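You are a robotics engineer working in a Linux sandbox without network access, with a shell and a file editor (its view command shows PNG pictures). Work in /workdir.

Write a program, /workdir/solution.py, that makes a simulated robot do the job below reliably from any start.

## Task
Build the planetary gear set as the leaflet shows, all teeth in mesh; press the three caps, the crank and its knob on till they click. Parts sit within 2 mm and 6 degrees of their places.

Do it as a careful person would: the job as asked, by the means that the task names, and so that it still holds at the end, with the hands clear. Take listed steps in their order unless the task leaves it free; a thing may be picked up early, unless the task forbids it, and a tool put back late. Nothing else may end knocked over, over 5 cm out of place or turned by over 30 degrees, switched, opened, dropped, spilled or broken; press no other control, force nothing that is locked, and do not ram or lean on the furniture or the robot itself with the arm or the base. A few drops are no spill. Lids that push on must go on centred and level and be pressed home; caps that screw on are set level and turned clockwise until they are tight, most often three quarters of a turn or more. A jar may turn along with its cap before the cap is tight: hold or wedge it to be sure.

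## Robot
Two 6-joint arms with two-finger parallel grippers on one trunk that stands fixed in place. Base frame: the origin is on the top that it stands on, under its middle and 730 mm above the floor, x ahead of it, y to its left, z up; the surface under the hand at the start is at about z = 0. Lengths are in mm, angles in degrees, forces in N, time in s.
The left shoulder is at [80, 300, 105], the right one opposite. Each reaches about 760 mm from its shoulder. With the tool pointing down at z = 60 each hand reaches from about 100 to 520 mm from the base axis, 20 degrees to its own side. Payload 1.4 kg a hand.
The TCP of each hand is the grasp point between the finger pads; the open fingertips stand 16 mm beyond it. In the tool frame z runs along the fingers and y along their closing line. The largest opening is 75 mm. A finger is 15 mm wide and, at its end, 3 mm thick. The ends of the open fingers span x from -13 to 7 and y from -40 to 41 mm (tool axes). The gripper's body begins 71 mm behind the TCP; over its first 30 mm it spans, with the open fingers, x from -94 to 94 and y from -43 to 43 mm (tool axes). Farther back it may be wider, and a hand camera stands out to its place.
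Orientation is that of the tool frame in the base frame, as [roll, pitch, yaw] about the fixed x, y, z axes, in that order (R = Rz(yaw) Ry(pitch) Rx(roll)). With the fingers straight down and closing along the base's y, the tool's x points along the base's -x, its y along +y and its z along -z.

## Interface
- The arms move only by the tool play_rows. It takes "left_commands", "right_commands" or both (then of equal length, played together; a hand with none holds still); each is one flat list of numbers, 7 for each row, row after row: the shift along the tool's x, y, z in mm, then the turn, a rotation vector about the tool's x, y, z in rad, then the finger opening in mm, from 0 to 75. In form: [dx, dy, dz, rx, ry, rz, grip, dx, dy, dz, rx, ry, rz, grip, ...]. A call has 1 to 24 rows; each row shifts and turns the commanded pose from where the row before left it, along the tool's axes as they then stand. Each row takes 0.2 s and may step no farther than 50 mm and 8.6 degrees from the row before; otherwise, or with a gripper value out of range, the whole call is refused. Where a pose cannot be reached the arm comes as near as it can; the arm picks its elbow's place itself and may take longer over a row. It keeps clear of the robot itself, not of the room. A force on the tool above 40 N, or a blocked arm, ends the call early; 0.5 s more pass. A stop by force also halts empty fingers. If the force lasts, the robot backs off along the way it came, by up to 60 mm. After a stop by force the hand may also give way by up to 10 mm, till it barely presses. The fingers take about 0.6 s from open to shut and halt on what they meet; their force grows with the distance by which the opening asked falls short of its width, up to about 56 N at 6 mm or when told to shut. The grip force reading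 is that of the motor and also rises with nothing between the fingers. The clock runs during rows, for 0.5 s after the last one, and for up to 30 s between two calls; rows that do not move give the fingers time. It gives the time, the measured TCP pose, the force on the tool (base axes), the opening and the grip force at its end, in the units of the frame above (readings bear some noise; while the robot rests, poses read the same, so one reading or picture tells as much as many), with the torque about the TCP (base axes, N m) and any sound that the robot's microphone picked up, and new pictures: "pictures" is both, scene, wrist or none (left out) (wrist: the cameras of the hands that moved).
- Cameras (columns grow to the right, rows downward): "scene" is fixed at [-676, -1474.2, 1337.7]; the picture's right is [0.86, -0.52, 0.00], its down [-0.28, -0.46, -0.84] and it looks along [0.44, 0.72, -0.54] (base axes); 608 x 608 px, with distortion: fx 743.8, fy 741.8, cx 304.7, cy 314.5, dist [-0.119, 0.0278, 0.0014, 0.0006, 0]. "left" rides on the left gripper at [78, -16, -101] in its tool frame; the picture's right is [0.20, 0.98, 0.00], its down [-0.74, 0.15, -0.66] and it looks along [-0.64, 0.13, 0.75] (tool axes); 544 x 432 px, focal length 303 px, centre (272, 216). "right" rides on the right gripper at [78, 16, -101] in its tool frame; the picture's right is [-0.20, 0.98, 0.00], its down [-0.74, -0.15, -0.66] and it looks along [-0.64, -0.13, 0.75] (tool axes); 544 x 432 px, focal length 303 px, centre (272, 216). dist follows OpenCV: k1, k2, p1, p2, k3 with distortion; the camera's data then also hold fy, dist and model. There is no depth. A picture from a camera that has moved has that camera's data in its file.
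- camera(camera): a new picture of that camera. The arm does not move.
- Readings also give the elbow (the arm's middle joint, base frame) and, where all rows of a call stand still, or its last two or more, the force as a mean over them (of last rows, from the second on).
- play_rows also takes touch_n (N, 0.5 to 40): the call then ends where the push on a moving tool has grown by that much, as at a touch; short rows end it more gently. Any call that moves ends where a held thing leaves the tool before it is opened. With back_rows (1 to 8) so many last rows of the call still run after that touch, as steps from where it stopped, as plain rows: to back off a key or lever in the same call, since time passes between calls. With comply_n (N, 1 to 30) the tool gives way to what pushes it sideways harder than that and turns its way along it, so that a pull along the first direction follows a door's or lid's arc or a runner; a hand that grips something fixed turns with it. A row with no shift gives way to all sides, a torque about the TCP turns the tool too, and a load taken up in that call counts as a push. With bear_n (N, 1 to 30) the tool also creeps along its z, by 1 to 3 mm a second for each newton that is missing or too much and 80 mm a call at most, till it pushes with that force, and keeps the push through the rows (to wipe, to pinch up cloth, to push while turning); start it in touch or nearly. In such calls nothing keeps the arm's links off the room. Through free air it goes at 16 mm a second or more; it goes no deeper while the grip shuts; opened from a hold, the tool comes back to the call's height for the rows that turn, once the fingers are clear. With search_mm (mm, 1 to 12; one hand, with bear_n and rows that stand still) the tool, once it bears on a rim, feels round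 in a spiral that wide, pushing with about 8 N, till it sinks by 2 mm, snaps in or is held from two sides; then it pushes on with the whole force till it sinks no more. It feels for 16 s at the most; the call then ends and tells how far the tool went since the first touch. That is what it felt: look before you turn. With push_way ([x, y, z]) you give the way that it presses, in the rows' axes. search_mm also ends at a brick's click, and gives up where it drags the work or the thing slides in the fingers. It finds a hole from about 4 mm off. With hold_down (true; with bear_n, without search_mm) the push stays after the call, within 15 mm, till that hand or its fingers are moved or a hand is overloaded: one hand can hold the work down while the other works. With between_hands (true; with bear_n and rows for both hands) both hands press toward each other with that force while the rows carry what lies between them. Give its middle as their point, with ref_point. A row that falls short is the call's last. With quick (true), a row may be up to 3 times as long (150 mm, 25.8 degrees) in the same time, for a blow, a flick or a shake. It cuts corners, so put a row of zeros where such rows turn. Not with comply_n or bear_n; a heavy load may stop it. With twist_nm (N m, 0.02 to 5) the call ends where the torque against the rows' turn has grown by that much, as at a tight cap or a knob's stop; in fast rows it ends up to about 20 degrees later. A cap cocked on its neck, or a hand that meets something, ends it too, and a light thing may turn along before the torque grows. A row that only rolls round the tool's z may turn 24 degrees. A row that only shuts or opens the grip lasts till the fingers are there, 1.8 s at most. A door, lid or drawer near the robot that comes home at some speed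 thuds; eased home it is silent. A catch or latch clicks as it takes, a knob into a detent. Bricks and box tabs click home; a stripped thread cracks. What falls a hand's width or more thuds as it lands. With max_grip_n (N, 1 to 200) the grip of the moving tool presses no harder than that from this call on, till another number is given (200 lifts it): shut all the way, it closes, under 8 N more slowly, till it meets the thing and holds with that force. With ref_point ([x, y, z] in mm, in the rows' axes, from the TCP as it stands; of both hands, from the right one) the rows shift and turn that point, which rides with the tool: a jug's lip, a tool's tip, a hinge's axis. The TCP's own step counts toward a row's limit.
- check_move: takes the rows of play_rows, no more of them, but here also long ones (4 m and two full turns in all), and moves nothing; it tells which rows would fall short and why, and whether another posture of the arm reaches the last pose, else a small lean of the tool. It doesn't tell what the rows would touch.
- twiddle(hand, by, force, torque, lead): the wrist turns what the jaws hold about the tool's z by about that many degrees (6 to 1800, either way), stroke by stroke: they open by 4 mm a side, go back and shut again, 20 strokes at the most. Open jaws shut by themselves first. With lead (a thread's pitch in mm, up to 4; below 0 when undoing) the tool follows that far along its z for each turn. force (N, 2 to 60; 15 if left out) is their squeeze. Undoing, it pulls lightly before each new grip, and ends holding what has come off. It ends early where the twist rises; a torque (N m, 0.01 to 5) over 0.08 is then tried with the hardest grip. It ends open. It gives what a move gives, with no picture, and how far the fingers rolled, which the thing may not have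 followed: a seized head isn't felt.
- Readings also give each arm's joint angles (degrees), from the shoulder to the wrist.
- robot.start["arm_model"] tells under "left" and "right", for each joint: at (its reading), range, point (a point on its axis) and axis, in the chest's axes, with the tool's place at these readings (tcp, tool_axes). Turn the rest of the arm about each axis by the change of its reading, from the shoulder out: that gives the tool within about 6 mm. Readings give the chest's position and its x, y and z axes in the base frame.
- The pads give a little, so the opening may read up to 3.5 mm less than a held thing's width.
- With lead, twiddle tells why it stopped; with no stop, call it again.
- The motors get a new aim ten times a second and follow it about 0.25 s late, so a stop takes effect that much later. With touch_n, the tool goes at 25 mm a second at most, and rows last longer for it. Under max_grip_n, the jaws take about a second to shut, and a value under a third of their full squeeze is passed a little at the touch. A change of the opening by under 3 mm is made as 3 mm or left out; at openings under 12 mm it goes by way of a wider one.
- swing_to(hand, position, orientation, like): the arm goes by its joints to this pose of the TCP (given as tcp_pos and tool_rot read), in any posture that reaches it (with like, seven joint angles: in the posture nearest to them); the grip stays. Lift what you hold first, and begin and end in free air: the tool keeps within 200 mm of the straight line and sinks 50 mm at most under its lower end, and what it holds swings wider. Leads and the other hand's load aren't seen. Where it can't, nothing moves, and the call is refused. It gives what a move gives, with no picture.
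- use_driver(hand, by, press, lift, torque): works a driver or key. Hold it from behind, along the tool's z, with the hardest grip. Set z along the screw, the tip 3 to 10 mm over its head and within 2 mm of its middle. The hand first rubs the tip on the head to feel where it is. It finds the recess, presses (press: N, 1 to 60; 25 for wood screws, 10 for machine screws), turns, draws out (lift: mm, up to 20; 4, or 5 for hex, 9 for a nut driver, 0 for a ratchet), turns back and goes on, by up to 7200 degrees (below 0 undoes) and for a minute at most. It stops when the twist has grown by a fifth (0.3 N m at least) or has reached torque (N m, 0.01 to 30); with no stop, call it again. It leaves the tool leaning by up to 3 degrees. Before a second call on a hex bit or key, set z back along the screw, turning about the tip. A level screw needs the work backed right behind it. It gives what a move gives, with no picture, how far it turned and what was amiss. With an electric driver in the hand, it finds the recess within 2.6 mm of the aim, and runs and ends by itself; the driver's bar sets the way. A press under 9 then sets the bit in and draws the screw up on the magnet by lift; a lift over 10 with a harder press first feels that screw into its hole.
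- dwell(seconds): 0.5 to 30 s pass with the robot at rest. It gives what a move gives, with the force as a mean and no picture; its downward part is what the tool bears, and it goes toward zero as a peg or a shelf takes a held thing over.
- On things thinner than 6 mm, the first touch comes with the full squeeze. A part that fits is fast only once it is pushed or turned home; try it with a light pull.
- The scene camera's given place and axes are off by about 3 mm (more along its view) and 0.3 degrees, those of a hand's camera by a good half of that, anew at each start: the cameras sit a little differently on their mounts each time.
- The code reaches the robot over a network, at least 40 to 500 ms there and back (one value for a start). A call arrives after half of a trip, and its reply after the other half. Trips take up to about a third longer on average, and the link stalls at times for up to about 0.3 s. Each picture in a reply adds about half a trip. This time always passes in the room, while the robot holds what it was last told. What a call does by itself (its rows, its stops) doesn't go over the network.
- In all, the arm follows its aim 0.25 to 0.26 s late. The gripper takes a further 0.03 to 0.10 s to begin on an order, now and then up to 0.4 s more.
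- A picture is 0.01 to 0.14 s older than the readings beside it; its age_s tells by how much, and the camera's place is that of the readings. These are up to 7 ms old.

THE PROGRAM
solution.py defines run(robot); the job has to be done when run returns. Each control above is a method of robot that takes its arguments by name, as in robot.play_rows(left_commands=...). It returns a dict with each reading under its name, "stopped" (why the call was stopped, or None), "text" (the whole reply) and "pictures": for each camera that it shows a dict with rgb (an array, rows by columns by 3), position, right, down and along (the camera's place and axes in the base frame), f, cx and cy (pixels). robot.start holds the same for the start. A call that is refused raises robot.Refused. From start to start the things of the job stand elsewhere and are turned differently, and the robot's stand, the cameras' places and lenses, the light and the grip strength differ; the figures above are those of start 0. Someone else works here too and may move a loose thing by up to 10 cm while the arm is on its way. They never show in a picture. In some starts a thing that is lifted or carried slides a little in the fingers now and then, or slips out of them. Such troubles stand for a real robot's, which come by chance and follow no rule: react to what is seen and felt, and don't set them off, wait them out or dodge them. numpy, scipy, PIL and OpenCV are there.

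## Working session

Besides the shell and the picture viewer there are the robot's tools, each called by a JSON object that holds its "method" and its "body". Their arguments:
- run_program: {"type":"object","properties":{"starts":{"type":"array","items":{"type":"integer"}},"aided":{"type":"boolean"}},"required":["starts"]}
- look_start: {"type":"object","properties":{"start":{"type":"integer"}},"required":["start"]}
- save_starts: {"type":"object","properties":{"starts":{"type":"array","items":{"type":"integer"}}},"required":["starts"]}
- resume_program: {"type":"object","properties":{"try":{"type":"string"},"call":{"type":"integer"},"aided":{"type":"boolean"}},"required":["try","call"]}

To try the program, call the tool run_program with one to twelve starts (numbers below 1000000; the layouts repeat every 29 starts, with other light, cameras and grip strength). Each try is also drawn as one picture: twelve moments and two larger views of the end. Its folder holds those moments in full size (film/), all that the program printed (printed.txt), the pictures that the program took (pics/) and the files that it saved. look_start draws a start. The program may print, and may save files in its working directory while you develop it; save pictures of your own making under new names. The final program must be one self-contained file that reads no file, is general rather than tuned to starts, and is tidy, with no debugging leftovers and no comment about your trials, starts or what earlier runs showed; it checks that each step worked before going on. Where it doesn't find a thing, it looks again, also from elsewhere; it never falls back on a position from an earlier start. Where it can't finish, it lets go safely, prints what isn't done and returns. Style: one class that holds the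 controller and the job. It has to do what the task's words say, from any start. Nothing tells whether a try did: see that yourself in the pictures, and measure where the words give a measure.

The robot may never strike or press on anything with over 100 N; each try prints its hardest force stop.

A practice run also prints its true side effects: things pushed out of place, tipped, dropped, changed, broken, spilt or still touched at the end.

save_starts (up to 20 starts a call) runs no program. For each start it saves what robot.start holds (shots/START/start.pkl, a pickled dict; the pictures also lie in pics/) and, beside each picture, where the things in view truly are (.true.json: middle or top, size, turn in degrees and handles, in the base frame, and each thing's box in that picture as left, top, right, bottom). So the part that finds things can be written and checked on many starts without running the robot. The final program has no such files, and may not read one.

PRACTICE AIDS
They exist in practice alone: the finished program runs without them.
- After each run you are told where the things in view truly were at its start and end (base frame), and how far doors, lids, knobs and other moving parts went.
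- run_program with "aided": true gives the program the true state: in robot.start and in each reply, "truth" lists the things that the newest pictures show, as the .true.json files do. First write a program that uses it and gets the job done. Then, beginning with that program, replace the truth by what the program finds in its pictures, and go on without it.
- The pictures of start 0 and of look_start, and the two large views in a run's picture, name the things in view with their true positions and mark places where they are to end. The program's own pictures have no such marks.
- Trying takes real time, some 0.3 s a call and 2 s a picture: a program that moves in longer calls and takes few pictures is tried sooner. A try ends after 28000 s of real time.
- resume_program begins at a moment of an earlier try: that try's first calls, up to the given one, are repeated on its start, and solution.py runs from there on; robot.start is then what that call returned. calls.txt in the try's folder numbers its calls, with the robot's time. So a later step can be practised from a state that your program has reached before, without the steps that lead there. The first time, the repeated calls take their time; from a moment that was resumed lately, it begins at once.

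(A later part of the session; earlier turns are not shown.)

```bash
cd /workdir && cat src/e_job.py src/d_arm.py
```

```text
# ---------------------------------------------------------------- the job

LIFT, GAPE, SLACKEN = 45.0, 14.0, 6.0
RELAY_COST, PATIENCE = 6, 18
SIDEWAYS = np.array([0.5, 0.5, 0, 0.5, 0.5, 0.5])
CELL, GRID_START, GRID_SIZE = 8.0, np.array([-80, -720, 0]), (112, 181, 42)
# The robot's own mast, shoulders and foot plates.
ROBOT_POSTS = np.array(discs([(0, 0)], 60, 800) + discs([(60, 300), (60, -300)], 66, 220)
                       + discs([(60, y) for y in (-370, -230, 230, 370)], 45, 20), float)
LOW_AIR = (0, 0, 0, 2000, 32)
# How far a part may be from where it is expected: before the calibration, after it, and in a close look.
ROUGH, FAIR, FINE = (20, 20, 12, 3, 3, 15), (8, 8, 3, 1.2, 1.2, 15), (4, 4, 0.4, 0.25, 0.25, 8)
# Postures to look from: distance and bearing from the shoulder (outward above zero), the hand's turn, the opening.
OUTLOOKS = [(300, 12, 0, 75), (335, -15, 0, 0), (335, -42, 0, 0), (270, -66, 0, 0), (200, -42, 0, 75),
            (170, -50, -40, 75), (135, -8, 0, 0), (170, 20, 25, 75), (230, 35, 0, 75)]
PARKING = (230, 35)
# Where a part that misses its pin is set down next: along the line of sight, and across it.
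PECKS = np.array([(0, 0), (1.3, 0), (-1.3, 0), (0, 1.2), (0, -1.2), (2.6, 0), (-2.6, 0)])


class Setback(Exception):
    """A step did not work out; the job may go on from a new look."""


class Lost(Setback):
    """Something has to be looked for all over the table."""


class Awkward(Setback):
    """The part has to be gripped anew."""


class GearBuilder:
    """Surveys the table, then fetches, fits and checks the parts one by one."""

    def __init__(self, robot):
        self.robot = robot
        self.arms = [Record(name=name, side=side, errors=np.zeros(len(ERROR_SPREAD)), stand=np.eye(4), grip=75.0,
                            held=None, parked=False) for name, side in SIDES.items()]
        self.take_readings(robot.start)
        for arm in self.arms:
            arm.aim = arm.read
            arm.mount = arm.given_mount = inverse(arm.read) @ camera_pose(robot.start["pictures"][arm.name])
        self.base, self.mat = None, Record(pose=np.eye(4))
        self.loose, self.fitted, self.sightings, self.shunned = [], [], [], []
        self.room = np.full(GRID_SIZE, 500.0)
        self.surveys, self.clicks, self.trued = 0, 0, False

    # ------------------------------------------------------------ moving

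    def take_readings(self, reply):
        self.reply = reply
        for arm in self.arms:
            rotation = Rotation.from_euler("xyz", reply[f"{arm.name}_tool_rot"], degrees=True).as_matrix()
            arm.read, arm.opening = pose(reply[f"{arm.name}_tcp_pos"], rotation), reply[f"{arm.name}_opening"]
            arm.force = np.array(reply[f"{arm.name}_wrist_force"])

    def tool(self, arm, joints=None):
        """Where the tool truly is, now or at these joint readings."""
        joints = joints_for(arm.side, arm.read) if joints is None else joints
        return arm.stand @ chain(arm.side, joints + bending(arm.side, joints) @ arm.errors[:10])[2]

    def joints_to_read(self, arm, tool):
        """The joint readings at which the tool is truly at this pose."""
        joints = true = joints_for(arm.side, inverse(arm.stand) @ tool)
        if np.isnan(true).any():
            raise Setback(f"a pose is beyond the {arm.name} arm")
        for _ in range(2):
            joints = true - bending(arm.side, joints) @ arm.errors[:10]
        return joints

    def play(self, arm, path):
        """Moves the arm's aim through poses, given as they would read; tells why it stopped, if it did."""
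        rows = []
        for before, after in zip([arm.aim] + path, path):
            step = offset(after, before)
            count = math.ceil(max(np.linalg.norm(step[:3]) / 40, np.linalg.norm(step[3:]) / 8, 1))
            for k in range(count):
                row = inverse(nudged(before, step * k / count)) @ nudged(before, step * (k + 1) / count)
                rows.append(np.r_[row[:3, 3], np.radians(turn_vector(row)), arm.grip])
        arm.aim = path[-1]
        for first in range(0, len(rows), 24):
            commands = {f"{arm.name}_commands": np.concatenate(rows[first:first + 24]).tolist()}
            try:
                self.take_readings(self.robot.play_rows(**commands))
            except self.robot.Refused as refusal:
                arm.aim = arm.read
                return str(refusal)
            self.clicks += any(sound in self.reply["text"] for sound in ("snap", "click"))
            if self.reply["stopped"] or "out of reach" in self.reply["text"]:
                arm.aim = arm.read
                return self.reply["stopped"] or "out of reach"
        return None

    def glide(self, arm, tool, stride=10.0, lasting=0.0):
        """Moves the tool straight to a true pose, allowing for the share of the present lag that will last."""
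        goal = chain(arm.side, self.joints_to_read(arm, tool))[2]
        step = offset(nudged(goal, lasting * offset(arm.aim, arm.read)), arm.aim)
        count = math.ceil(max(np.linalg.norm(step[:3]) / stride, np.linalg.norm(step[3:]) / 4, 1))
        return self.play(arm, [nudged(arm.aim, step * (k + 1) / count) for k in range(count)])

    def settle(self, arm, tool, tolerance=0.5):
        """Corrects the lag of the soft joints until the tool is at a true pose; backs off from what is in the way.

        A share of each lag is taken to be lasting, so that the aim comes to be where the arm rests.
        """
        sag = np.zeros(6)
        for count in range(15):
            step = offset(tool, self.tool(arm))
            if math.hypot(*step[:2]) < tolerance and abs(step[2]) < 2 * tolerance and np.linalg.norm(step[3:]) < 0.6:
                return
            if count > 9 and np.linalg.norm(step[:3]) < 0.4 * (count - 8):
                return
            if self.glide(arm, tool, lasting=0.6):
                sag = np.zeros(6)
                break
            lag = offset(arm.read, arm.aim)
            if np.linalg.norm((sag + lag)[:3]) > 12 or arm.force[2] > 9 and (sag + lag)[2] > 5:
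                break
            arm.aim, sag = nudged(arm.aim, 0.12 * lag), sag + 0.12 * lag
        arm.aim = nudged(arm.aim, -sag)
        self.glide(arm, shift(z=8) @ self.tool(arm))
        raise Setback(f"something is in the way of the {arm.name} hand")

    def set_grip(self, arm, opening):
        arm.grip = float(np.clip(opening, 0, 75))
        self.play(arm, [arm.aim])

    def press(self, arm, force):
        """Pushes straight down with the fingertips and eases off again; the soft joints are the spring."""
        joints = joints_for(arm.side, arm.read)
        places, axes, tool = chain(arm.side, joints)
        torques = -force * np.cross(axes, apply(tool, [0, 0, 13]) - places)[:, 2]
        strain = np.clip(joints + 1.06 * torques / STIFFNESS, LOWEST + 1, HIGHEST - 1) - joints
        path = [chain(arm.side, joints + share * strain)[2] for share in np.linspace(0.2, 1, int(force / 2.5))]
        if not self.play(arm, path + path[-1:] * 3):
            self.play(arm, path[-2::-2] + path[:1])
            self.play(arm, [arm.read])

    def rise(self, arm, height):
        """Lifts the tool straight up, as far toward that height as the arm allows."""
        goals = [shift(z=share * height) @ self.tool(arm) for share in (1, 0.8, 0.6, 0.4, 0.2)]
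        for goal in goals:
            if self.margins(arm, goal).min() > 1:
                self.glide(arm, goal, 8, SIDEWAYS)
                return

    def travel(self, arm, joints):
        """Takes the arm to these joint readings by the lowest way that is clear; the other arm parks first."""
        for other in self.arms:
            if other is not arm and self.surveys:
                self.park(other)
        arm.parked = False
        ends, posts = (joints_for(arm.side, arm.read), joints), np.vstack([self.posts(arm.held), LOW_AIR])
        wanted = min(14, *self.clearance(arm, ends, posts) - 1)
        routes = [np.array(start + end[::-1]) for start in self.ways_out(arm, ends[0])
                  for end in self.ways_out(arm, ends[1])]
        lengths = [np.cumsum(np.r_[0, np.abs(np.diff(route, axis=0) * [1.3, 1.3, 1.3, 1, 1, 0.7]).max(axis=1) + 1e-6])
                   for route in routes]
        best, best_gap = None, -np.inf
        for route, length in sorted(zip(routes, lengths), key=lambda pair: pair[1][-1]):
            count = math.ceil(length[-1] / (2.6 if arm.held else 3.4)) + 1
            share = np.arange(1, count + 1) / count
            along = length[-1] * (share - 0.4 * np.sin(2 * np.pi * share) / (2 * np.pi))
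            postures = np.array([np.interp(along, length, column) for column in route.T]).T
            gap = self.clearance(arm, postures, posts).min()
            if gap > best_gap:
                best, best_gap = postures, gap
            if gap >= wanted:
                break
        stopped = self.play(arm, [chain(arm.side, posture)[2] for posture in best])
        if stopped:
            self.shunned.append((arm, self.tool(arm, joints)))
            raise Setback(f"the {arm.name} arm did not get there ({stopped})")
        lag = offset(arm.read, arm.aim)
        astray = np.linalg.norm(lag * [1, 1, 1, 3, 3, 3]) > 9 and abs(arm.force[2]) < 6
        arm.aim = nudged(arm.aim, (0.9 if astray else 0.3) * lag)

    def ways_out(self, arm, joints):
        """Ways from a posture up into free air, as lists of postures."""
        ways = [[joints]]
        higher = joints_for(arm.side, shift(z=30) @ chain(arm.side, joints)[2])
        if np.all((higher > LOWEST + 1) & (higher < HIGHEST - 1)):
            ways.append([joints, higher])
        drawn_in = np.r_[joints[0], 0, 93, 80, 90, joints[5]]
        return ways + [ways[-1] + [ways[-1][-1] + share * (drawn_in - ways[-1][-1])] for share in (0.25, 0.55, 1)]

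    def outlook(self, arm, distance, bearing, yaw=0):
        """The joint readings that hold the hand high over the table, its camera looking down and ahead."""
        x, y = circle(distance, 1, 60, 300, bearing)[0]
        tool = tool_at(x, arm.side * y, min(160, 120 + distance / 5), arm.side * (bearing + yaw), distance / 28 - 5)
        return joints_for(arm.side, tool)

    def park(self, arm):
        if not arm.parked:
            arm.parked = True
            self.travel(arm, self.outlook(arm, *PARKING))
            arm.parked = True

    def oversee(self, arms, part):
        """Takes the handiest of these arms to where its camera has a part in full view; tells which."""
        tools = np.array([tool_at(*middle_of(part)[:2], height, yaw, pitch) @ shift(aside)
                          for height in (100, 135) for aside in (-15, 70)
                          for yaw in range(0, 360, 15) for pitch in (-10, 0, 10, 20, 30)])
        tools = tools[self.gaps(tools, np.vstack([finger_balls(0, 75), body_balls(0)]), ROBOT_POSTS)[1] > 15]
        costs = np.array([self.effort(arm, tools, (0, 75), 0, self.posts(arm.held)) + 3 * arm.parked
                          + np.linalg.norm(tools[:, :3, 3] - middle_of(part), axis=1) / 10 for arm in arms])
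        if not np.isfinite(costs).any():
            raise Lost(f"no hand can have a close look at the {part.kind.name}")
        hand, index = np.unravel_index(np.argmin(costs), costs.shape)
        arm = arms[hand]
        arm.grip = arm.grip if arm.held else 75.0
        self.travel(arm, self.joints_to_read(arm, tools[index]))
        return arm

    # ------------------------------------------------------------ keeping clear

    def posts(self, without=None):
        parts = [self.base] * (self.base is not None) + self.fitted + self.loose
        return np.vstack([ROBOT_POSTS] + [posts_of(part.kind, self.place_of(part))
                                          for part in parts if part is not without])

    def place_of(self, part):
        return self.base.pose @ part.seat if any(part is other for other in self.fitted) else part.pose

    def gaps(self, tools, balls, posts):
        """For each tool pose, how far the balls stay from the table and the posts, and from all else."""
        points = np.einsum("nij,bj->nbi", tools[:, :3, :3], balls[:, :3]) + tools[:, None, :3, 3]
        low, high = points.min(axis=(0, 1))[:2], points.max(axis=(0, 1))[:2]
        reach = (posts[:, 2] + posts[:, 3] + balls[:, 3].max() + 30)[:, None]
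        near = np.all((posts[:, :2] > low - reach) & (posts[:, :2] < high + reach), axis=1)
        hard = np.minimum(points[..., 2], distances(points, posts[near]) if near.any() else np.inf)
        soft = ndimage.map_coordinates(self.room, np.moveaxis((points - GRID_START) / CELL, -1, 0), order=1,
                                       mode="nearest")
        return (hard - balls[:, 3]).min(axis=1), (soft - balls[:, 3]).min(axis=1)

    def clearance(self, arm, postures, posts):
        """How far the hand and its load stay from everything, in each of these postures."""
        balls = [finger_balls(*sorted([arm.opening, max(arm.grip, arm.opening * (arm.held is not None))])),
                 body_balls(arm.side)]
        if arm.held:
            points = arm.held.kind.shape.points
            balls.append(np.pad(apply(arm.in_hand, points[::max(1, len(points) // 70)]), ((0, 0), (0, 1))))
        return np.minimum(*self.gaps(np.array([self.tool(arm, posture) for posture in postures]),
                                     np.vstack(balls), posts))

    def margins(self, arm, tools):
        """How far each joint stays from its ends at these true tool poses."""
        joints = joints_for(arm.side, inverse(arm.stand) @ tools) - arm.errors[:6]
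        return np.nan_to_num(np.minimum(joints - LOWEST, HIGHEST - joints), nan=-99)

    def effort(self, arm, tools, openings, lift, posts):
        """The cost of working at each tool pose, coming from so far above it; infinite where it can't be done."""
        shape, tools = tools.shape[:-2], tools.reshape(-1, 4, 4)
        margins = np.minimum(self.margins(arm, tools), self.margins(arm, shift(z=lift) @ tools))
        usable = (margins.min(axis=1) > 2.5) & (np.abs(tools[:, 2, 1]) < 0.15) & (tools[:, 2, 2] < -0.3)
        cost, tools = np.full(len(tools), np.inf), tools[usable]
        if len(tools):
            tips, tips_room = self.gaps(tools, finger_balls(*openings), posts)
            body, body_room = self.gaps(tools, body_balls(arm.side), posts)
            room = np.minimum(tips_room, body_room)
            total = ((np.degrees(np.arccos(np.minimum(-tools[:, 2, 2], 1))) / 22) ** 2
                     + 4 * ramp((margins[usable] * [1, 1, 1, 2.5, 1, 1]).min(axis=1), 16, 2) ** 2
                     + 2 * ramp(tips, 3, 0.5) ** 2 + 6 * ramp(body, 22, 2) ** 2 + (np.maximum(22 - room, 0) / 7) ** 2)
            for other, tool in self.shunned:
                apart = (np.linalg.norm(tools[:, :3, 3] - tool[:3, 3], axis=1) / 80
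                         + np.linalg.norm(tools[:, :3, :3] - tool[:3, :3], axis=(1, 2)) / 0.9)
                total += 5 * (other is arm) * ramp(apart, 1.5, 0.5)
            cost[usable] = np.where((tips > 0.3) & (body > 2) & (room > -22), total, np.inf)
        return cost.reshape(shape)

    # ------------------------------------------------------------ looking

    def look(self, arm):
        picture = self.robot.camera(camera=arm.name)["pictures"][arm.name]
        arm.read = camera_pose(picture) @ inverse(arm.given_mount)
        view = develop(picture)
        view.arm, view.joints, view.opening = arm, joints_for(arm.side, arm.read), arm.opening
        self.aim(view)
        return view

    def aim(self, view):
        """Gives a view its pose by the newest calibration, and the mask of what the hand hides in it."""
        view.tool = self.tool(view.arm, view.joints)
        view.pose = view.tool @ view.arm.mount
        mask = cover(view, fingers(view.opening), view.tool)
        view.hand = grown(mask, 5)
        view.hand[250:] = grown(mask, 15)[250:]
        view.hand[325:] = 1
        view.hidden = view.hand
        if view.arm.held:
            load = cover(view, view.arm.held.kind.shape, view.tool @ view.arm.in_hand)
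            view.hidden = np.maximum(view.hand, grown(load, 5))

    def calibrate_mount(self, arm, views):
        """Finds how the camera truly sits on the hand, from the fingers' outlines."""
        steps = []
        for view in views:
            hand = Record(shape=fingers(view.opening), colour="finger")
            below = np.zeros_like(view.hidden)
            below[290:] = 1
            fit = match(view, [member(hand, below)], view.tool, (2, 2, 2, 0.2, 0.2, 0.2), (10, 6, 4, 2.5, 2, 2))
            if fit and fit.share > 0.5 and view.opening > 50:
                steps.append(offset(inverse(fit.pose) @ view.pose, arm.mount))
        if steps:
            arm.mount = nudged(arm.mount, np.median(steps, axis=0))

# ---------------------------------------------------------------- the arms

SIDES = {"left": 1, "right": -1}
LOWEST = np.array([-148, -88, 24, -88, 2, -118.0])
HIGHEST = np.array([173, 118, 175, 88, 178, 118.0])
STIFFNESS = np.array([80, 80, 80, 10, 10, 10]) * 1000 * np.pi / 180  # N mm per degree
WRIST = np.array([-44, 0, -166.3])
# What the readings miss: six joint offsets, four joints' sag in degrees per N m, the shift and lean of the stand.
ERROR_SPREAD = np.array([1, 1, 1, 3, 3, 3, 0.1, 0.15, 0.6, 0.5, 1.5, 1.5, 1.5, 0.3, 1])
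# A finger's sections: z, back, front and thickness, in the tool's axes.
FINGER = np.array([(-71, -60, 9, 24), (-44.5, -47, 7.7, 19.3), (-13, -26.8, 7, 6.9), (8, -11.8, 6.8, 3.5),
                   (12.2, -7, 7.5, 2), (15, -4.7, 5.2, 1.7)])


def chain(side, joints):
    """The joints' places and axes, and the tool's pose."""
    links = [shift(60, 300 * side, 105) @ spin(2, -side * joints[0]), shift(20) @ spin(1, joints[1]),
             shift(z=264) @ spin(1, joints[2] - 90), shift(245, 0, 60) @ spin(1, joints[3] - 90),
             shift(z=-74) @ spin(0, side * (joints[4] - 90)), spin(2, side * joints[5])]
    frames = np.array(list(accumulate(links, np.matmul)))
    axes = frames[np.arange(6), :3, [2, 1, 1, 1, 0, 2]] * np.array([-side, 1, 1, 1, side, side])[:, None]
    return frames[:, :3, 3], axes, frames[5] @ pose(WRIST) @ DOWN


def joints_for(side, tools):
    """The joint angles for one tool pose or many; NaN where the arm is too short."""
    x, y, z = np.moveaxis(tools[..., :3, 3] + tools[..., :3, :3] @ WRIST - [60, 300 * side, 105], -1, 0)
    bearing = np.arctan2(y, x)
    cos, sin = np.cos(bearing)[..., None], np.sin(bearing)[..., None]
    link = tools[..., :3, :3] * [-1, 1, -1]
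    ahead, across = cos * link[..., 0, :] + sin * link[..., 1, :], cos * link[..., 1, :] - sin * link[..., 0, :]
    pitch = np.arctan2(ahead[..., 2], link[..., 2, 2])
    out, up = np.hypot(x, y) - 20 + 74 * np.sin(pitch), z + 74 * np.cos(pitch)
    forearm = math.hypot(245, 60)
    bend = (out ** 2 + up ** 2 - 264 ** 2 - forearm ** 2) / (2 * 264 * forearm)
    bend = np.arccos(np.where(np.abs(bend) <= 1, bend, np.nan))
    shoulder = np.arctan2(out, up) - np.arctan2(forearm * np.sin(bend), 264 + forearm * np.cos(bend))
    elbow = bend + math.atan2(60, 245)
    return np.degrees(np.stack([-side * bearing, shoulder, elbow, pitch + np.pi - shoulder - elbow,
                                np.pi / 2 - side * np.arcsin(np.clip(across[..., 2], -1, 1)),
                                side * np.arctan2(across[..., 0], across[..., 1])], -1))


def bending(side, joints):
    """How the first ten of an arm's errors turn its joints in this posture."""
    places, axes, tool = chain(side, joints)
    centres = np.vstack([(places[1:4] + places[2:5]) / 2, places[4], apply(tool, [-35, 0, -100])])
    weights = np.array([1.47, 0.98, 0.47, 0.4, 0.9])[:, None] * [0, 0, -9.81e-3]
    torques = [np.cross(centres[j - 1:] - places[j], weights[j - 1:]).sum(axis=0) @ axes[j] for j in range(1, 5)]
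    return np.c_[np.eye(6), np.eye(6)[:, 1:5] * torques]


def fingers(opening):
    return solid(*[loft(*[(box(back, front, *sorted([way * opening / 2, way * (opening / 2 + thick)])), z)
                          for z, back, front, thick in FINGER]) for way in (1, -1)], spacing=2)


def finger_balls(narrow, wide):
    """Balls (x, y, z, radius) on the skin of the room that the fingers take between two openings."""
    balls = []
    for z in (15.3, 12, 8, 2, -5, -13, -24, -36, -50):
        back, front, thick = (np.interp(z, FINGER[:, 0], FINGER[:, k]) for k in (1, 2, 3))
        balls += [(x, way * y, z, 0 if z > -10 else 2) for x in np.linspace(back, front, 3 if z > 10 else 4)
                  for y in (narrow / 2, wide / 2 + thick) for way in (1, -1)]
    return np.array(balls)


def body_balls(side):
    """Balls that fill the gripper's body, its camera and the wrist."""
    rail = [(x, y, -83, 13) for x in (-82, -45, -5) for y in (-45, 0, 45)]
    return np.array(rail + [(-44, 0, -115, 45), (-44, 0, -166, 48), (87, -18 * side, -112, 24),
                            (45, -10 * side, -115, 18)], float)


def distances(points, posts):
    """How far each point is from the nearest post; below zero inside one."""
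    x, y, z = np.moveaxis(points[..., None].astype(np.float32), -2, 0)
    posts = posts.astype(np.float32)
    beside = np.abs(np.hypot(x - posts[:, 0], y - posts[:, 1]) - posts[:, 2]) - posts[:, 3]
    above = z - posts[:, 4]
    return np.where(np.minimum(beside, above) > 0, np.hypot(beside, above), np.maximum(beside, above)).min(axis=-1)
```

```bash
cd /workdir && cat src/f_see.py; cat sm.sh; cat wrap.py
```

```text
    def sight(self, view, mark, seen, information):
        """Keeps a sighting of a mark, something that lies flat on the table, to calibrate the arms by."""
        lever = np.eye(6)
        lever[:3, 3:] = np.radians(np.cross(np.eye(3), seen[:3, 3] - view.tool[:3, 3] - [0, 0, 150])).T
        noise = lever @ np.diag([0.35, 0.35, 0.25, 0.1, 0.1, 0.12]) ** 2 @ lever.T
        self.sightings.append(Record(
            arm=view.arm, joints=view.joints, bending=bending(view.arm.side, view.joints), mark=mark,
            relative=inverse(view.pose) @ seen, information=blurred(information, noise)))

    def sight_mat(self, view):
        fit = match_grid(view, heading(self.mat.pose))
        if fit:
            self.sight(view, self.mat, fit.pose, fit.information)
        return fit

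    def sight_part(self, view, part, fit):
        seen = nudged(fit.pose, np.linalg.solve(fit.information + np.diag(np.repeat([15.0, 8], 3) ** -2), fit.pull))
        part.mark = part.mark or Record(pose=at_rest(part.kind, fit.pose))
        sight = np.r_[unit(seen[:3, 3] - view.pose[:3, 3]), 0, 0, 0]
        noise = np.diag([0, 0, 0, 0.4, 0.4, 0.2 if part.kind.period > 30 else 100]) ** 2 + 2 * np.outer(sight, sight)
        self.sight(view, part.mark, nearest_copy(part.kind, seen, part.mark.pose, twins=True),
                   blurred(fit.information, noise))

    def calibrate(self, softnesses=(400, 40, 12)):
        """Solves for the arms' errors and the marks' places that explain all sightings best."""
        marks = {id(sighting.mark): sighting.mark for sighting in self.sightings}
        count = len(ERROR_SPREAD)
        columns = {key: 2 * count + 3 * index + np.arange(3) for index, key in enumerate(marks)}
        for softness in softnesses:
            stiffness = np.r_[np.tile(ERROR_SPREAD ** -2.0, 2), np.full(3 * len(marks), 1e-3)]
            normal = np.diag(stiffness)
            right = -stiffness * np.r_[self.arms[0].errors, self.arms[1].errors, np.zeros(3 * len(marks))]
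            for sighting in self.sightings:
                arm = sighting.arm
                places, axes, tool = chain(arm.side, sighting.joints + sighting.bending @ arm.errors[:10])
                seen = tool @ arm.mount @ sighting.relative
                places, axes = np.vstack([places, np.zeros((2, 3))]), np.vstack([axes, np.eye(2, 3)])
                twists = np.c_[np.radians(np.cross(axes, seen[:3, 3] - places)), axes].T
                slopes = np.c_[twists[:, :6] @ sighting.bending, np.eye(6, 3), twists[:, 6:], -np.eye(6)[:, [0, 1, 5]]]
                miss = offset(sighting.mark.pose, arm.stand @ seen)
                weight = sighting.information / (1 + miss @ sighting.information @ miss / softness)
                index = np.r_[count * (arm is self.arms[1]) + np.arange(count), columns[id(sighting.mark)]]
                normal[np.ix_(index, index)] += slopes.T @ weight @ slopes
                right[index] += slopes.T @ weight @ miss
            step = np.linalg.solve(normal, right)
            for arm, change in zip(self.arms, step[:2 * count].reshape(2, -1)):
                arm.errors = arm.errors + change
                arm.stand = nudged(np.eye(4), np.r_[arm.errors[10:], 0])
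            for key, mark in marks.items():
                x, y, yaw = step[columns[key]]
                mark.pose = nudged(mark.pose, np.array([x, y, 0, 0, 0, yaw]))

    @staticmethod
    def likeliest_twin(view, part, place, hidden):
        """Adds what this view tells of a part's detail; gives the turn that all views so far ask for."""
        if len(part.kind.twins) == 1:
            return np.eye(4)
        part.evidence = part.evidence + twin_evidence(view, part.kind, place, hidden)
        best = int(np.argmax(part.evidence))
        part.evidence = np.roll(part.evidence, -best)
        return part.kind.twins[best]

    # ------------------------------------------------------------ surveying

    def survey(self):
        """Looks over the table with both hands and lists what lies there; doubtful finds get a closer look."""
        views, earlier = self.look_around(), [part for part in self.loose if not self.is_held(part)]
        self.loose, doubtful = [arm.held for arm in self.arms if arm.held], []
        wanted = [BASE] * (not self.fitted) + STEPS[len(self.fitted):]

        def lacking(kind):
            return sum(other is kind for other in wanted) - sum(part.kind is kind for part in self.loose)

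        for kind in (BASE, RING, CARRIER, SUN, CRANK, PLANET, CAP, KNOB):
            if lacking(kind):
                found = self.gather(views, kind)
                sure = [part for part in found if part.score > 1 or kind is BASE][:lacking(kind)]
                doubtful += [part for part in earlier if part.kind is kind] + found[len(sure):len(sure) + 4]
                self.loose += sure
        for view in views:
            self.aim(view)
        for part in self.loose + doubtful:
            if part.mark:
                part.pose = nearest_copy(part.kind, part.mark.pose, part.pose, twins=True)
        if self.fitted:
            for view in sorted(views, key=lambda view: -shows(view, BASE, self.base.pose)):
                if self.follow_set(view, FAIR) or self.search_set(view):
                    break
        else:
            self.base = next((part for part in self.loose if part.kind is BASE), self.base)
            self.drop_record(self.base)
        self.map_room(views)
        for part in doubtful:
            if self.base and part.kind is not BASE and lacking(part.kind) and self.is_clear(part.kind, part.pose):
                self.confirm(part)

    def look_around(self):
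        """Views of the whole table, each time from slightly other places."""
        views, aside = [], wrap(-7.0 * self.surveys, 16)
        for arm in self.arms:
            for distance, bearing, yaw, opening in OUTLOOKS:
                arm.grip = arm.grip if arm.held else opening
                self.travel(arm, self.outlook(arm, distance, bearing + aside, yaw - 1.5 * aside))
                views.append(self.look(arm))
            if not self.surveys:
                self.calibrate_mount(arm, views[-len(OUTLOOKS):])
            arm.parked = True
        self.surveys += 1
        for view in sorted(views, key=lambda view: -likeness(view, "mat").mean()):
            self.aim(view)
            if self.sight_mat(view):
                self.calibrate()
        return views

    def is_held(self, part):
        return any(part is arm.held for arm in self.arms)

    def drop_record(self, part):
        self.loose = [other for other in self.loose if other is not part]

    def is_clear(self, kind, place, but=None):
        """Whether a part found at this pose is not one that is known already."""
        middle = apply(place, kind.middle)[:2]
        known = [part for part in self.loose if part is not but and not self.is_held(part)]
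        return (math.dist(middle, self.base.pose[:2, 3]) > 60
                and all(math.dist(middle, middle_of(part)[:2]) > 13 for part in known))

    def confirm(self, part):
        """Has a closer look at a doubtful find, and lists it if it is a part."""
        with suppress(Setback):
            view = self.inspect(self.oversee(self.arms, part))
            fits = [fit for fit in detect(view, part.kind, FAIR) + [self.follow_part(view, part)]
                    if fit and fit.score > 0.66 and math.dist(fit.pose[:3, 3], at_rest(part.kind, fit.pose)[:3, 3]) < 3.5
                    and self.is_clear(part.kind, fit.pose)]
            if fits:
                fit = max(fits, key=lambda fit: fit.score)
                part.pose, part.mark, part.evidence = at_rest(part.kind, fit.pose), None, 0 * part.evidence
                self.fix_part(view, part, fit.pose)
                self.loose.append(part)

    def gather(self, views, kind):
        """The finds of a kind in these views, the likeliest first; each find betters the calibration."""
        parts, gate = [], 70 if kind.period >= 10 and kind is not PLANET else 22
        for view in views:
            self.aim(view)
            known = len(self.sightings)
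            for fit in detect(view, kind, ROUGH):
                found = Record(kind=kind, pose=at_rest(kind, fit.pose), mark=None, score=0.0,
                               evidence=np.zeros(len(kind.twins)))
                if self.fitted and math.dist(middle_of(found)[:2], self.base.pose[:2, 3]) < 65:
                    continue
                alike = [part for part in parts if abs(part.pose[2, 2] ** 2 - found.pose[2, 2] ** 2) < 0.5]
                part = min(alike, key=lambda part: math.dist(middle_of(part), middle_of(found)), default=None)
                if part is None or math.dist(middle_of(part), middle_of(found)) > gate:
                    part = found
                    parts.append(part)
                grounded = on_table(view, kind, fit.pose)
                part.score += fit.score ** 2 * (0.15 + grounded)
                seen = nearest_copy(kind, fit.pose, part.pose, twins=True)
                part.pose = part.pose @ self.likeliest_twin(view, part, seen, view.hidden)
                if grounded > 0.6 and fit.score > 0.55 and tilt(fit.pose) < 30:
                    self.sight_part(view, part, fit)
            if len(self.sightings) > known:
                self.calibrate()
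                for part in parts:
                    if part.mark:
                        part.pose = nearest_copy(kind, part.mark.pose, part.pose, twins=True)
        parts.sort(key=lambda part: -part.score)
        return [part for rank, part in enumerate(parts)
                if all(math.dist(middle_of(part), middle_of(better)) > 13 for better in parts[:rank])]

    def map_room(self, views):
        """Maps how far each point is from what is not the job's: the leaflets behind the mat, and all else.

        Wherever no view shows mat or wood, something may stand that rises as steeply as a leaflet.
        """
        cells = np.moveaxis(np.indices(GRID_SIZE[:2] + (1,)), 0, -1)[:, :, 0] * CELL + GRID_START
        mat, wood = np.zeros((2,) + GRID_SIZE[:2])
        for view in views:
            spots = project(view, cells)
            shown = (sample(view.hidden, spots, 1.0) < 0.1) & (apply(inverse(view.pose), cells)[..., 2] > 50)
            for seen, colour in ((mat, "mat"), (wood, "wood")):
                np.maximum(seen, shown * sample(cv2.blur(likeness(view, colour), (5, 5)), spots), out=seen)
        labels = ndimage.label(ndimage.binary_opening(mat > 0.6, iterations=2))[0]
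        green = labels == np.argmax(np.bincount(labels.ravel())[1:], axis=0) + 1 if labels.any() else labels == 0
        x = cells[..., 0]
        far = np.percentile((x * green).max(axis=0)[green.any(axis=0)], 60)
        own = distances(cells, self.posts() * [1, 1, 1, 1, 0] + [0, 0, 0, 0, 100]) < 16
        free = ndimage.binary_opening((mat + wood > 0.6) | own | (x < 170), iterations=2, border_value=1)
        heights = np.maximum(np.minimum(2.1 * CELL * ndimage.distance_transform_edt(~free), 135),
                             np.minimum(2.1 * (x - far), 280) * ~free)
        self.room = CELL * ndimage.distance_transform_edt(np.arange(1, GRID_SIZE[2] + 1) * CELL > heights[..., None])

    # ------------------------------------------------------------ close looks

    def inspect(self, arm):
        """Takes a picture and brings up to date the load, the calibration, the set and the loose parts in it."""
        view = self.look(arm)
        if arm.held:
            x, y, z = (inverse(self.base.pose) @ view.tool @ arm.in_hand)[:3, 3]
            if z > self.top() + 9 or math.hypot(x, y) > 70:
                self.follow_load(view)
        self.sight_mat(view)
        parts = [part for part in self.loose if part is not arm.held and shows(view, part.kind, part.pose) > 0.3
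                 and math.dist(middle_of(part), view.pose[:3, 3]) < 330]
        fits = [(part, self.follow_part(view, part)) for part in parts]
        if shows(view, BASE, self.base.pose) > 0.2:
            fits.append((self.base, self.follow_set(view, FAIR)))
        fits = [(part, fit) for part, fit in fits if fit]
        for part, fit in fits:
            if part.mark and math.dist(part.mark.pose[:2, 3], fit.pose[:2, 3]) > 12:
                part.mark = None
            if tilt(fit.pose) < 30:
                self.sight_part(view, part, fit)
        before = view.pose
        self.calibrate((40, 12))
        self.aim(view)
        view.seen = []
        for part, fit in fits:
            place = view.pose @ inverse(before) @ fit.pose
            part.pose = at_rest(part.kind, place)
            if self.follow_set(view, FINE) if part is self.base else self.fix_part(view, part, place):
                view.seen.append(part)
        return view

    def follow_part(self, view, part):
        """The fit of a loose part near where it was last seen."""
        turns = (0, 1 / 3, -1 / 3) if 0 < part.kind.period <= 30 else (0,)
        return best_match(view, part.kind, [part.pose @ spin(2, part.kind.period * share) for share in turns], FAIR)

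    def fix_part(self, view, part, place):
        """Takes a loose part's pose from a close fit that starts at this place."""
        fit = match(view, [member(part.kind, view.hidden)], place, FINE, (2.5, 2, 2), expected=part.pose)
        if fit:
            part.pose = at_rest(part.kind, fit.pose @ self.likeliest_twin(view, part, fit.pose, view.hidden))
        return fit

    def members(self, view, place):
        """The base and the parts on it, each with the mask of what may hide it."""
        group, hidden = [], view.hidden
        for part in self.fitted[::-1]:
            play = (0.8 if part.kind is KNOB else 0.4 if part.kind is RING else 0.2, 3.0 if part.kind.period else 0.01)
            group.insert(0, member(part.kind, hidden, part.seat, play, part.home[:2, 3]))
            hidden = np.maximum(hidden, grown(cover(view, part.kind.shape, place @ part.seat), 3))
        return [member(BASE, hidden)] + group

    def match_set(self, view, start, slack):
        """The fit of the base with all that is on it, if it convinces."""
        group = self.members(view, start)
        fit = match(view, group, start, slack, (2.5, 2, 2) if slack is FINE else (12, 8, 5, 3, 2, 2))
        if fit and fit.count > 60 and fit.share > 0.5 and group[0].share > 0.45:
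            fit.group = group
            return fit
        return None

    def follow_set(self, view, slack):
        """Takes the pose of the base, and how its parts are turned, from this view."""
        if slack is FAIR and self.on_base(CRANK):
            self.follow_crank(view)
        fit = self.match_set(view, self.base.pose, slack)
        if not fit:
            return None
        for part, one in zip(self.fitted, fit.group[1:]):
            if part.kind is KNOB:
                part.seat = part.home = self.seats(KNOB)[0]
            elif one.count > 20 and one.share > 0.55 and (slack is FINE or part.kind is CRANK):
                part.seat = one.seat @ self.likeliest_twin(view, part, fit.pose @ one.seat, one.hidden)
        self.base.pose = fit.pose if slack is FINE else at_rest(BASE, fit.pose)
        if slack is FINE and len(self.fitted) < 2:
            self.base.pose = fit.pose @ self.likeliest_twin(view, self.base, fit.pose, view.hidden)
        return fit

    def follow_crank(self, view):
        """Notices if the crank has swung far round."""
        place, angles = self.base.pose @ self.on_base(CRANK)[0], wrap(np.arange(0, 360, 4))
        colour = likeness(view, CRANK.colour) * (view.hidden < 0.5)
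        amounts = [np.sum(colour * cover(view, CRANK.shape, place @ spin(2, angle))) for angle in angles]
        best = int(np.argmax(amounts))
        if amounts[best] > 1.2 * amounts[0] and filled(view, CRANK, place @ spin(2, angles[best])) > 0.6:
            self.turn_train(angles[best])

    def turn_train(self, angle):
        """Notes that the crank has turned by this angle, and the gears with it."""
        for part in self.fitted:
            part.seat = part.seat @ spin(2, angle * GEARING.get(part.kind.name, 0))
            if part.kind is KNOB:
                part.seat = part.home = self.seats(KNOB)[0]

    def search_set(self, view):
        """Looks for the set all over this view, in case it has been moved."""
        starts = [pose(found.pose[:3, 3] * [1, 1, 0]) @ spin(2, heading(self.base.pose) + angle)
                  for found in detect(view, RING if self.fitted else BASE, ROUGH) for angle in range(-50, 61, 10)]
        fits = [fit for fit in (self.match_set(view, start, FAIR) for start in starts) if fit]
        if fits:
            best = max(fits, key=lambda fit: fit.count - abs(wrap(heading(fit.pose) - heading(self.base.pose))) / 3)
            self.base.pose, self.base.mark = at_rest(BASE, best.pose), None
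            self.base.evidence = 0 * self.base.evidence
        return bool(fits)

    def follow_load(self, view):
        """Measures how the held part sits in the fingers; it may have slid down or up, or swung, in them."""
        arm, kind = view.arm, view.arm.held.kind
        pads, seat = view.tool @ shift(z=10), shift(z=-10) @ arm.gripped
        last = view.tool @ arm.in_hand @ inverse(seat)
        level = unit(np.cross(pads[:3, 1], [0, 0, 1]))

        def attempt(start, slack, axes):
            return match(view, [member(kind, view.hand, seat)], start, slack, axes=axes, expected=pads)

        fit = attempt(last, (1.0, 0.4, 0.4, 0.7, 1.5, 2.5), pads[:3, :3])
        if not fit or fit.share < 0.55 or math.dist(fit.pose[:3, 3], pads[:3, 3]) > 1.8:
            upright = np.c_[level, pads[:3, 1], np.cross(level, pads[:3, 1])]
            fits = [attempt(shift(z=drop) @ last @ spin(1, swing), (0.6, 0.4, 3, 1, 6, 4), upright)
                    for drop in (0, -3, -6, 3) for swing in (0, 12, -12)]
            slid = max((other for other in fits if other), key=lambda other: other.count, default=None)
            better = slid and slid.share > 0.55 and (not fit or slid.count > 1.25 * fit.count + 2 or fit.share > 0.55)
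            if better and spills(view, kind, slid.pose @ seat, pads @ seat) > 0.04:
                fit, arm.gripped = slid, inverse(view.tool) @ slid.pose @ seat
        if fit and fit.count >= 6 and fit.share > 0.4:
            twin = self.likeliest_twin(view, arm.held, fit.pose @ seat, view.hand)
            arm.in_hand, arm.gripped = inverse(view.tool) @ fit.pose @ seat @ twin, arm.gripped @ twin
            self.aim(view)
        return fit


# sm.sh RUN.START [from] [to] [all]
d=$(ls -d /workdir/runs/$(printf %03d ${1%.*})_start${1#*.}); awk -v a=${2:-0} -v b=${3:-99999} '{n=substr($1,2)+0} n>=a && n<=b' $d/dev.txt | { if [ -n "$4" ]; then grep -E "$4"; else grep -v -E "\]   (load|set|find|mat) |\]     [a-z]"; fi; } | sed 's/stopped in row.*/STOP/; s/planet //; s/ gear//; s/ t0.0)/)/g; s/,0.0 h/ h/; s/ rest None//; s/ cpu.*//' | cut -c1-${W:-170}


# ======== dev wrapper ========
import re,pickle,time,traceback,sys,os
np.set_printoptions(precision=2,suppress=True,linewidth=200)
G=GearBuilder
class Proxy:
    def __init__(s,r): s.r=r; s.start=r.start; s.Refused=r.Refused; s.log=[{k:v for k,v in r.start.items() if k!='pictures'}]; s.n=0; s.t=0; s.verbose=1
    def __getattr__(s,name):
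        def f(**k):
            rep=getattr(s.r,name)(**k); s.n+=1; s.t=rep.get('clock',s.t)
            s.log.append(dict({a:b for a,b in rep.items() if a!='pictures'},_name=name,_args=k,_cam={a:b for p in rep.get('pictures',{}).values() for a,b in p.items() if a!='rgb'}))
            if name=='play_rows':
                h='left' if 'left_commands' in k else 'right'
                extra=[l for l in rep['text'].split('\n') if ':' not in l or not l.startswith(('left','right','chest','clock'))]
                extra=[l for l in extra if l.strip() and not l.startswith('stops so far')]
                if 'bear_n' in k or extra or rep['stopped']:
                    say('     ',[a for a in k if 'comm' not in a],len(k[h+'_commands'])//7,'z',rep[h+'_tcp_pos'][2],'F',rep[h+'_wrist_force'],'o',rep[h+'_opening'],rep['stopped'] or '',' | '.join(extra)[:330])
            return rep
        return f
P=None; OUT=None
def say(*a): print(f'[{P.n} {P.t:.0f}]',*a,file=OUT,flush=True)
def fp(m): return f'({m[0,3]:.1f},{m[1,3]:.1f},{m[2,3]:.1f} h{heading(m):.1f} t{tilt(m):.1f})'
def ft(m): return f'({m[0,3]:.0f},{m[1,3]:.0f},{m[2,3]:.0f} yaw{heading(m@DOWN):.0f} pitch{math.degrees(math.asin(-m[2,0])):.0f})'
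def hook(name,before=None,after=None):
    f=getattr(G,name)
    def g(self,*a,**k):
        if before: before(self,*a,**k)
        r=f(self,*a,**k)
        if after: after(self,r,*a,**k)
        return r
    setattr(G,name,g)
def a_survey(s,r):
    say('SURVEY',s.surveys,'sightings',len(s.sightings),'cpu',round(time.process_time()))
    for p in [s.base]*(s.base is not None)+s.loose: say('   ',p.kind.name,fp(p.pose),round(p.score,2),p.evidence if len(p.kind.twins)>1 else '')
    for a in s.arms: say('   ',a.name,a.errors,offset(a.mount,a.given_mount))
hook('survey',after=a_survey)
hook('sight_mat',after=lambda s,r,v: s.surveys and s.base and say('  mat',r and np.r_[r.pose[2,3],turn_vector(r.pose@inverse(s.mat.pose))]))
hook('plan',after=lambda s,r,k: say('PLAN',k.name,fp(r[0].pose),r[1].name,ft(r[0].pose@r[2]),'PIN'*int(r[3]!=k.width),'rest',None if r[4] is None else fp(r[4]),'cpu',round(time.process_time())))
hook('find',after=lambda s,r,a,p: say('  find',fp(p.pose),'moved %.1f'%r,p.evidence if len(p.kind.twins)>1 else ''))
def b_load(s,v): s._ih=v.arm.in_hand; s._gr=v.arm.gripped
hook('follow_load',b_load,lambda s,r,v: say('  load',offset(v.arm.in_hand@inverse(s._ih)@shift(z=10),shift(z=10)),r and f'{r.share:.2f}/{r.count}','SLID' if np.abs(v.arm.gripped-s._gr).max()>1e-6 else '',v.arm.held.evidence if len(v.arm.held.kind.twins)>1 else ''))
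hook('follow_set',after=lambda s,r,v,sl: (sl is FINE or not r) and s.base and math.dist(v.tool[:2,3],s.base.pose[:2,3])<90 and say('  set',fp(s.base.pose),r and ' '.join(f'{o.share:.2f}/{o.count}' for o in r.group),[round(heading(p.seat),1) for p in s.fitted if p.kind.period],s.base.evidence if len(s.fitted)<2 else ''))
hook('line_up',after=lambda s,r,a: say('  lined',fp(r),ft(s.tool(a)),offset(s.tool(a)@a.in_hand,s.base.pose@r)))
hook('sink',after=lambda s,r,a,seat: say('  lowered %.1f'%r,offset(s.tool(a)@a.in_hand,s.base.pose@seat)))
hook('rise_over_seat',after=lambda s,r,v,p: say('SEAT',p.kind.name,r and round(r,1),p.clicked))
hook('press',lambda s,a,f: setattr(s,'_z',(a.read,s.clicks)),lambda s,r,a,f: say('  press',f,'F',P.log[-3].get(a.name+'_mean force'),'peak',(np.array(P.log[-3][a.name+'_tcp_pos'])-s._z[0][:3,3]).round(1),'after',offset(a.read,s._z[0]).round(1),'SNAP'*(s.clicks>s._z[1])))
hook('wiggle',lambda s,a,ax,an: say('  wiggle',an))
hook('confirm',after=lambda s,r,p: say('CONFIRM',p.kind.name,fp(p.pose),round(p.score,2),any(p is q for q in s.loose)))
hook('oversee',after=lambda s,r,a,p: say('OVERSEE',r.name,ft(s.tool(r))))
hook('turn_train',after=lambda s,r,a: say('  train %.1f -> error %.1f'%(a,s.crank_error())))
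hook('press_on',lambda s,p,h: say('PRESS_ON',p.kind.name,h))
ROOMS={}
class PK(pickle.Pickler):
    def persistent_id(s,o):
        for i,k in enumerate(KINDS):
            if o is k: return i
        if o is P: return -1
        if isinstance(o,np.ndarray) and o.shape==GRID_SIZE:
            if id(o) not in ROOMS: ROOMS[id(o)]=(f'room{len(ROOMS)}.npy',o); np.save(ROOMS[id(o)][0],o.astype('f2'))
            return ROOMS[id(o)][0]
def loadstate(f):
    class UP(pickle.Unpickler):
        def persistent_load(s,i): return np.load(os.path.dirname(f)+'/'+i).astype(float) if isinstance(i,str) else P if i<0 else KINDS[i]
    g=G.__new__(G); g.trued=False; g.__dict__.update(UP(open(f,'rb')).load()); return g
def ckpt(s,tag):
    d=dict(s.__dict__); d['reply']={k:v for k,v in d['reply'].items() if k!='pictures'}
    if type(P.r).__name__!='Replay': PK(open(f'{tag}{P.n}.pkl','wb')).dump(d)
hook('next_step',lambda s:ckpt(s,'state')); hook('look',lambda s,a:ckpt(s,'look'))
RESUME=None
def real_run(robot):
    if RESUME:
        g=loadstate(RESUME); P.n=int(re.findall(r'\d+',RESUME)[-1]); P.log=P.log*(P.n+1)
    else: g=G(robot)
    main(g)
hook('turn_crank',lambda s: say('TURN %.1f'%s.crank_error()),lambda s,r: say('  turned %.1f'%s.crank_error()))
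def main(g): g.build(); g.finish()
def run(robot):
    global P,OUT,print
    P=Proxy(robot); OUT=open('dev.txt','w'); import builtins
    def print(*a,**k):
        builtins.print(*a,**k)
        if 'file' not in k: builtins.print(f'[{P.n}] >>',*a,file=OUT,flush=True)
    try: real_run(P)
    except Exception: print('CRASH',traceback.format_exc()[-90:]); builtins.print(traceback.format_exc(),file=OUT)
    finally:
        say('END cpu',round(time.process_time()))
        if type(robot).__name__!='Replay': pickle.dump(P.log,open('log.pkl','wb'))
```

```bash
cd /workdir && sh sm.sh 26.18 | tail -130 | head -90
```

```text
[38 78] CONFIRM pin cap (525.9,265.1 h6.1) 0.61 False
[41 90] OVERSEE left (142,-162,65 yaw-135 pitch30)
[42 90] CONFIRM pin cap (97.6,-205.0 h-6.6) 0.6 False
[44 97] OVERSEE left (287,259,97 yaw-0 pitch-10)
[45 97] CONFIRM pin cap (270.9,260.1 h9.0) 0.35 False
[47 104] OVERSEE left (495,-64,67 yaw-45 pitch30)
[48 104] CONFIRM pin cap (522.4,-115.7 h1.5) 0.34 True
[48 104] SURVEY 1 sightings 68
[48 104] PLAN ring (475.0,131.8 h5.5) left (465,180,18 yaw11 pitch-0) 
[86 139]   lined (0.0,0.0,8.0 h-60.0) (356,20,33 yaw33 pitch0) [-0.    0.25  6.71 -0.02  0.08  0.1 ]
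[88 141]   lowered 1.1 [-0.53 -0.24  1.08 -0.13 -0.12  0.09]
[92 145] SEAT ring 0.5 False
[92 145] PLAN (191.9,-71.5 h8.6) left (191,-72,20 yaw24 pitch-0) 
[95 149] PLAN (135.9,-57.8 h-3.5) left (135,-58,20 yaw11 pitch-0) 
[125 186]   lined (-15.0,26.0,8.0 h101.1) (359,-33,58 yaw-155 pitch0) [-0.26 -0.04 30.16  0.01 -0.02 -0.14]
[127 188]   lowered 26.9 [-0.58 -0.41 26.93 -0.4  -0.32 -0.14]
[132 193]   lowered 27.2 [ 0.13 -1.17 27.24 -0.22 -0.23 -0.14]
[137 198]   lowered 27.4 [ 0.42 -0.45 27.43 -0.31 -0.28 -0.14]
[146 207]   lowered 9.6 [ 0.48 -0.63  9.57 -0.13 -0.19 -0.04]
[146 207]   wiggle 4
[147 211]   lowered 6.2 [-0.11  0.15  6.2   0.09  0.03 -0.43]
[151 214] SEAT 0.2 False
[151 214] PLAN (343.4,-144.2 h25.6) right (342,-146,19 yaw41 pitch5) 
[178 255]   lined (30.0,0.0,8.0 h-18.5) (384,9,58 yaw85 pitch4) [-0.11  0.19 30.59  0.17 -0.15  0.14]
[183 260]   lowered 6.6 [ 0.47 -0.21  6.62  0.01  0.08  0.04]
[187 264] SEAT 0.1 False
[187 264] PLAN (407.1,-241.8 h25.6) right (406,-243,19 yaw41 pitch5) 
[216 298]   lined (-15.0,-26.0,8.0 h-138.0) (407,-34,59 yaw-33 pitch5) [-0.19  0.14 30.79 -0.02  0.02  0.22]
[222 304]   lowered 7.3 [ 0.55  0.28  7.32  0.08 -0.18  0.04]
[226 307] SEAT 0.4 False
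[226 307] PLAN sun (402.4,-162.8 h120.7) right (404,-165,32 yaw121 pitch-0) 
[260 353]   lined (0.0,0.0,8.0 h-146.9) (381,-16,63 yaw-58 pitch-1) [-0.22  0.11 22.22  0.01  0.09 -0.02]
[266 359]   lowered -0.4 [ 0.09 -0.49 -0.37  0.01  0.08 -0.02]
[270 362] SEAT sun -0.1 False
[270 362] PLAN carrier (354.0,162.8 h35.2) left (373,176,17 yaw35 pitch-0) 
[306 408]   lined (0.0,0.0,20.5 h120.0) (360,-30,62 yaw-151 pitch-0) [-0.64 -0.32 23.93  0.02  0.01 -0.07]
[315 417]   lowered 1.9 [-0.04 -0.16  1.93 -0.23 -0.14  0.02]
[319 420] SEAT carrier 0.7 False
[319 420] PLAN pin cap (248.5,13.5 h11.2) left (247,13,18 yaw11 pitch-0) 
[342 456]   lined (-15.0,26.0,29.7 h120.0) (356,-32,56 yaw-151 pitch-0) [-0.2  -0.16  8.35  0.18 -0.01 -0.1 ]
[344 458]   lowered 0.1 [-0.14 -0.3   0.13 -0.02 -0.24 -0.01]
[346 462]       [] 11 z 47.4 F [2.1, -0.7, 20.4] o 12.8  heard: snap
[348 464]   press 20 F [0.75, -1.27, 20.34] peak [-3.   0.5 -4.7] after [-0.9 -0.4 -1.   0.2  0.1 -0.1] SNAP
[351 467] SEAT pin cap -0.6 True
[351 467] PLAN pin cap (229.9,228.3 h-8.3) left (228,228,18 yaw7 pitch-0) 
[373 497]   lined (30.0,0.0,29.7 h120.0) (383,14,56 yaw-136 pitch-0) [-0.14  0.12  8.14  0.04 -0.06  0.04]
[375 499]   lowered -0.2 [-0.51 -0.51 -0.17 -0.1  -0.2  -0.07]
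[377 503]       [] 11 z 46.5 F [0.9, 0.0, 20.1] o 12.8  heard: snap
[379 505]   press 20 F [1.5, -0.47, 20.53] peak [-2.2 -0.8 -4.9] after [ 0.6  0.7 -1.2  0.2  0.2  0.1] SNAP
[382 508] SEAT pin cap -0.6 True
[382 508] PLAN pin cap (521.5,-119.5 h-16.8) right (517,-119,17 yaw-2 pitch15) 
[417 553]   lined (-15.0,-26.0,29.7 h-45.0) (405,-36,57 yaw60 pitch15) [-0.33 -0.18  8.16 -0.    0.09  0.05]
[419 555]   lowered 5.2 [ 0.63  0.51  5.2   0.45 -0.48  0.01]
[426 562]   lowered 1.9 [ 1.85 -0.08  1.87  0.23 -0.44 -0.02]
[428 565]       [] 11 z 45.3 F [1.2, 1.4, 20.8] o 12.8  heard: snap
[430 568]   press 20 F [1.15, 1.05, 20.8] peak [-1.2 -0.3 -3.9] after [-1.4  1.2 -1.8 -0.1  0.2  0.1] SNAP
[433 570] SEAT pin cap -0.0 True
[433 570] PLAN crank (621.5,-277.4 h-139.2) right (588,-297,25 yaw-49 pitch30) PIN rest (245.9,77.1,0.0 h-109.2)
[472 622] PLAN crank (246.8,77.2 h-110.0) left (247,78,18 yaw-110 pitch-0) 
[504 668]   lined (0.0,0.0,42.0 h122.1) (383,-16,70 yaw-149 pitch1) [ 0.22 -0.27 10.09 -0.07 -0.19 -0.05]
[506 670]   lowered 7.5 [ 0.12 -0.33  7.49 -0.07 -0.19 -0.05]
[515 678]   lowered 7.3 [ 0.77 -1.26  7.31 -0.4  -0.05  0.15]
[526 688]   lowered 2.0 [ 0.3   0.25  2.    0.1  -0.09  0.05]
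[530 693]   press 20 F [-0.09, -0.27, 18.8] peak [-2.1  0.4 -4.7] after [-0.5  0.7 -0.1  0.3 -0.2  0.2] 
[531 697]       [] 14 z 56.6 F [1.5, -0.5, 26.3] o 18.8  heard: snap
[533 699]   press 28 F [0.84, -1.31, 26.57] peak [-3.5  1.3 -9. ] after [ 1.1  0.4 -1.   0.  -0.2 -0.1] SNAP
[536 702] SEAT crank 0.1 True
[536 702] PLAN crank knob (352.8,-266.8,7.5 h82.1 t90.0) right (355,-253,19 yaw82 pitch-5)  rest (238.6,-9.9,7.5 h82.1 t90.0)
[563 744] PLAN crank knob (239.2,-9.2,7.5 h82.4 t90.0) left (242,11,16 yaw-98 pitch30) 
[629 820]   lined (-21.0,31.0,51.0 h-70.8) (341,-39,82 yaw-162 pitch-59) [-0.05  0.51 10.52  0.24  0.04  0.07]
[632 823]   lowered 6.2 [ 0.12 -0.71  6.23 -0.18 -0.24 -0.  ]
[634] >> Setback: the crank knob did not go on.
[664 849]   lined (-20.8,31.1,51.0 h-71.4) (341,-39,83 yaw-163 pitch-59) [-0.08  0.36 11.55  0.    0.04  0.08]
[667 852]   lowered 6.7 [-0.05 -2.65  6.67 -0.46 -0.67 -0.36]
[673 858]   lowered 6.5 [ 0.25  0.    6.49 -0.21 -0.36  0.16]
[675] >> Setback: the crank knob did not go on.
[707 886]   lined (-21.3,30.8,51.0 h-70.6) (341,-39,82 yaw-162 pitch-59) [-0.99 -0.13 11.4  -0.23  0.03  0.06]
[709 888]   lowered 6.4 [ 0.78 -1.31  6.39 -0.43 -0.26  0.03]
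[711] >> Setback: the crank knob did not go on.
[742 916]   lined (-21.3,30.7,51.0 h-70.4) (341,-40,82 yaw-162 pitch-59) [-0.05 -0.23 11.68  0.05  0.09  0.1 ]
[745 919]   lowered 6.5 [ 0.69 -1.48  6.48 -0.61 -0.4   0.11]
[747] >> Setback: the crank knob did not go on.
[771 940]   lined (-20.6,31.2,51.0 h-71.9) (341,-38,83 yaw-163 pitch-59) [-0.13 -0.32 11.9  -0.09  0.12 -0.01]
[774 942]   lowered 6.3 [ 0.24 -1.33  6.26 -0.36 -0.63  0.02]
[776] >> Setback: the crank knob did not go on.
[819 979]   lined (-20.6,31.2,51.0 h-71.9) (340,-39,83 yaw-163 pitch-60) [-0.17 -0.3  12.09 -0.02  0.03 -0.05]
[822 981]   lowered 6.9 [ 0.62 -0.81  6.87 -0.38 -0.12  0.05]
[834 991]   lowered 6.6 [-0.05  0.52  6.57 -0.15 -0.67  0.14]
[839 996]   lowered 6.6 [ 0.56 -0.64  6.6  -0.39 -0.34  0.08]
[845 1002]   lowered 6.3 [ 0.35 -1.08  6.3  -0.39 -0.34 -0.03]
```

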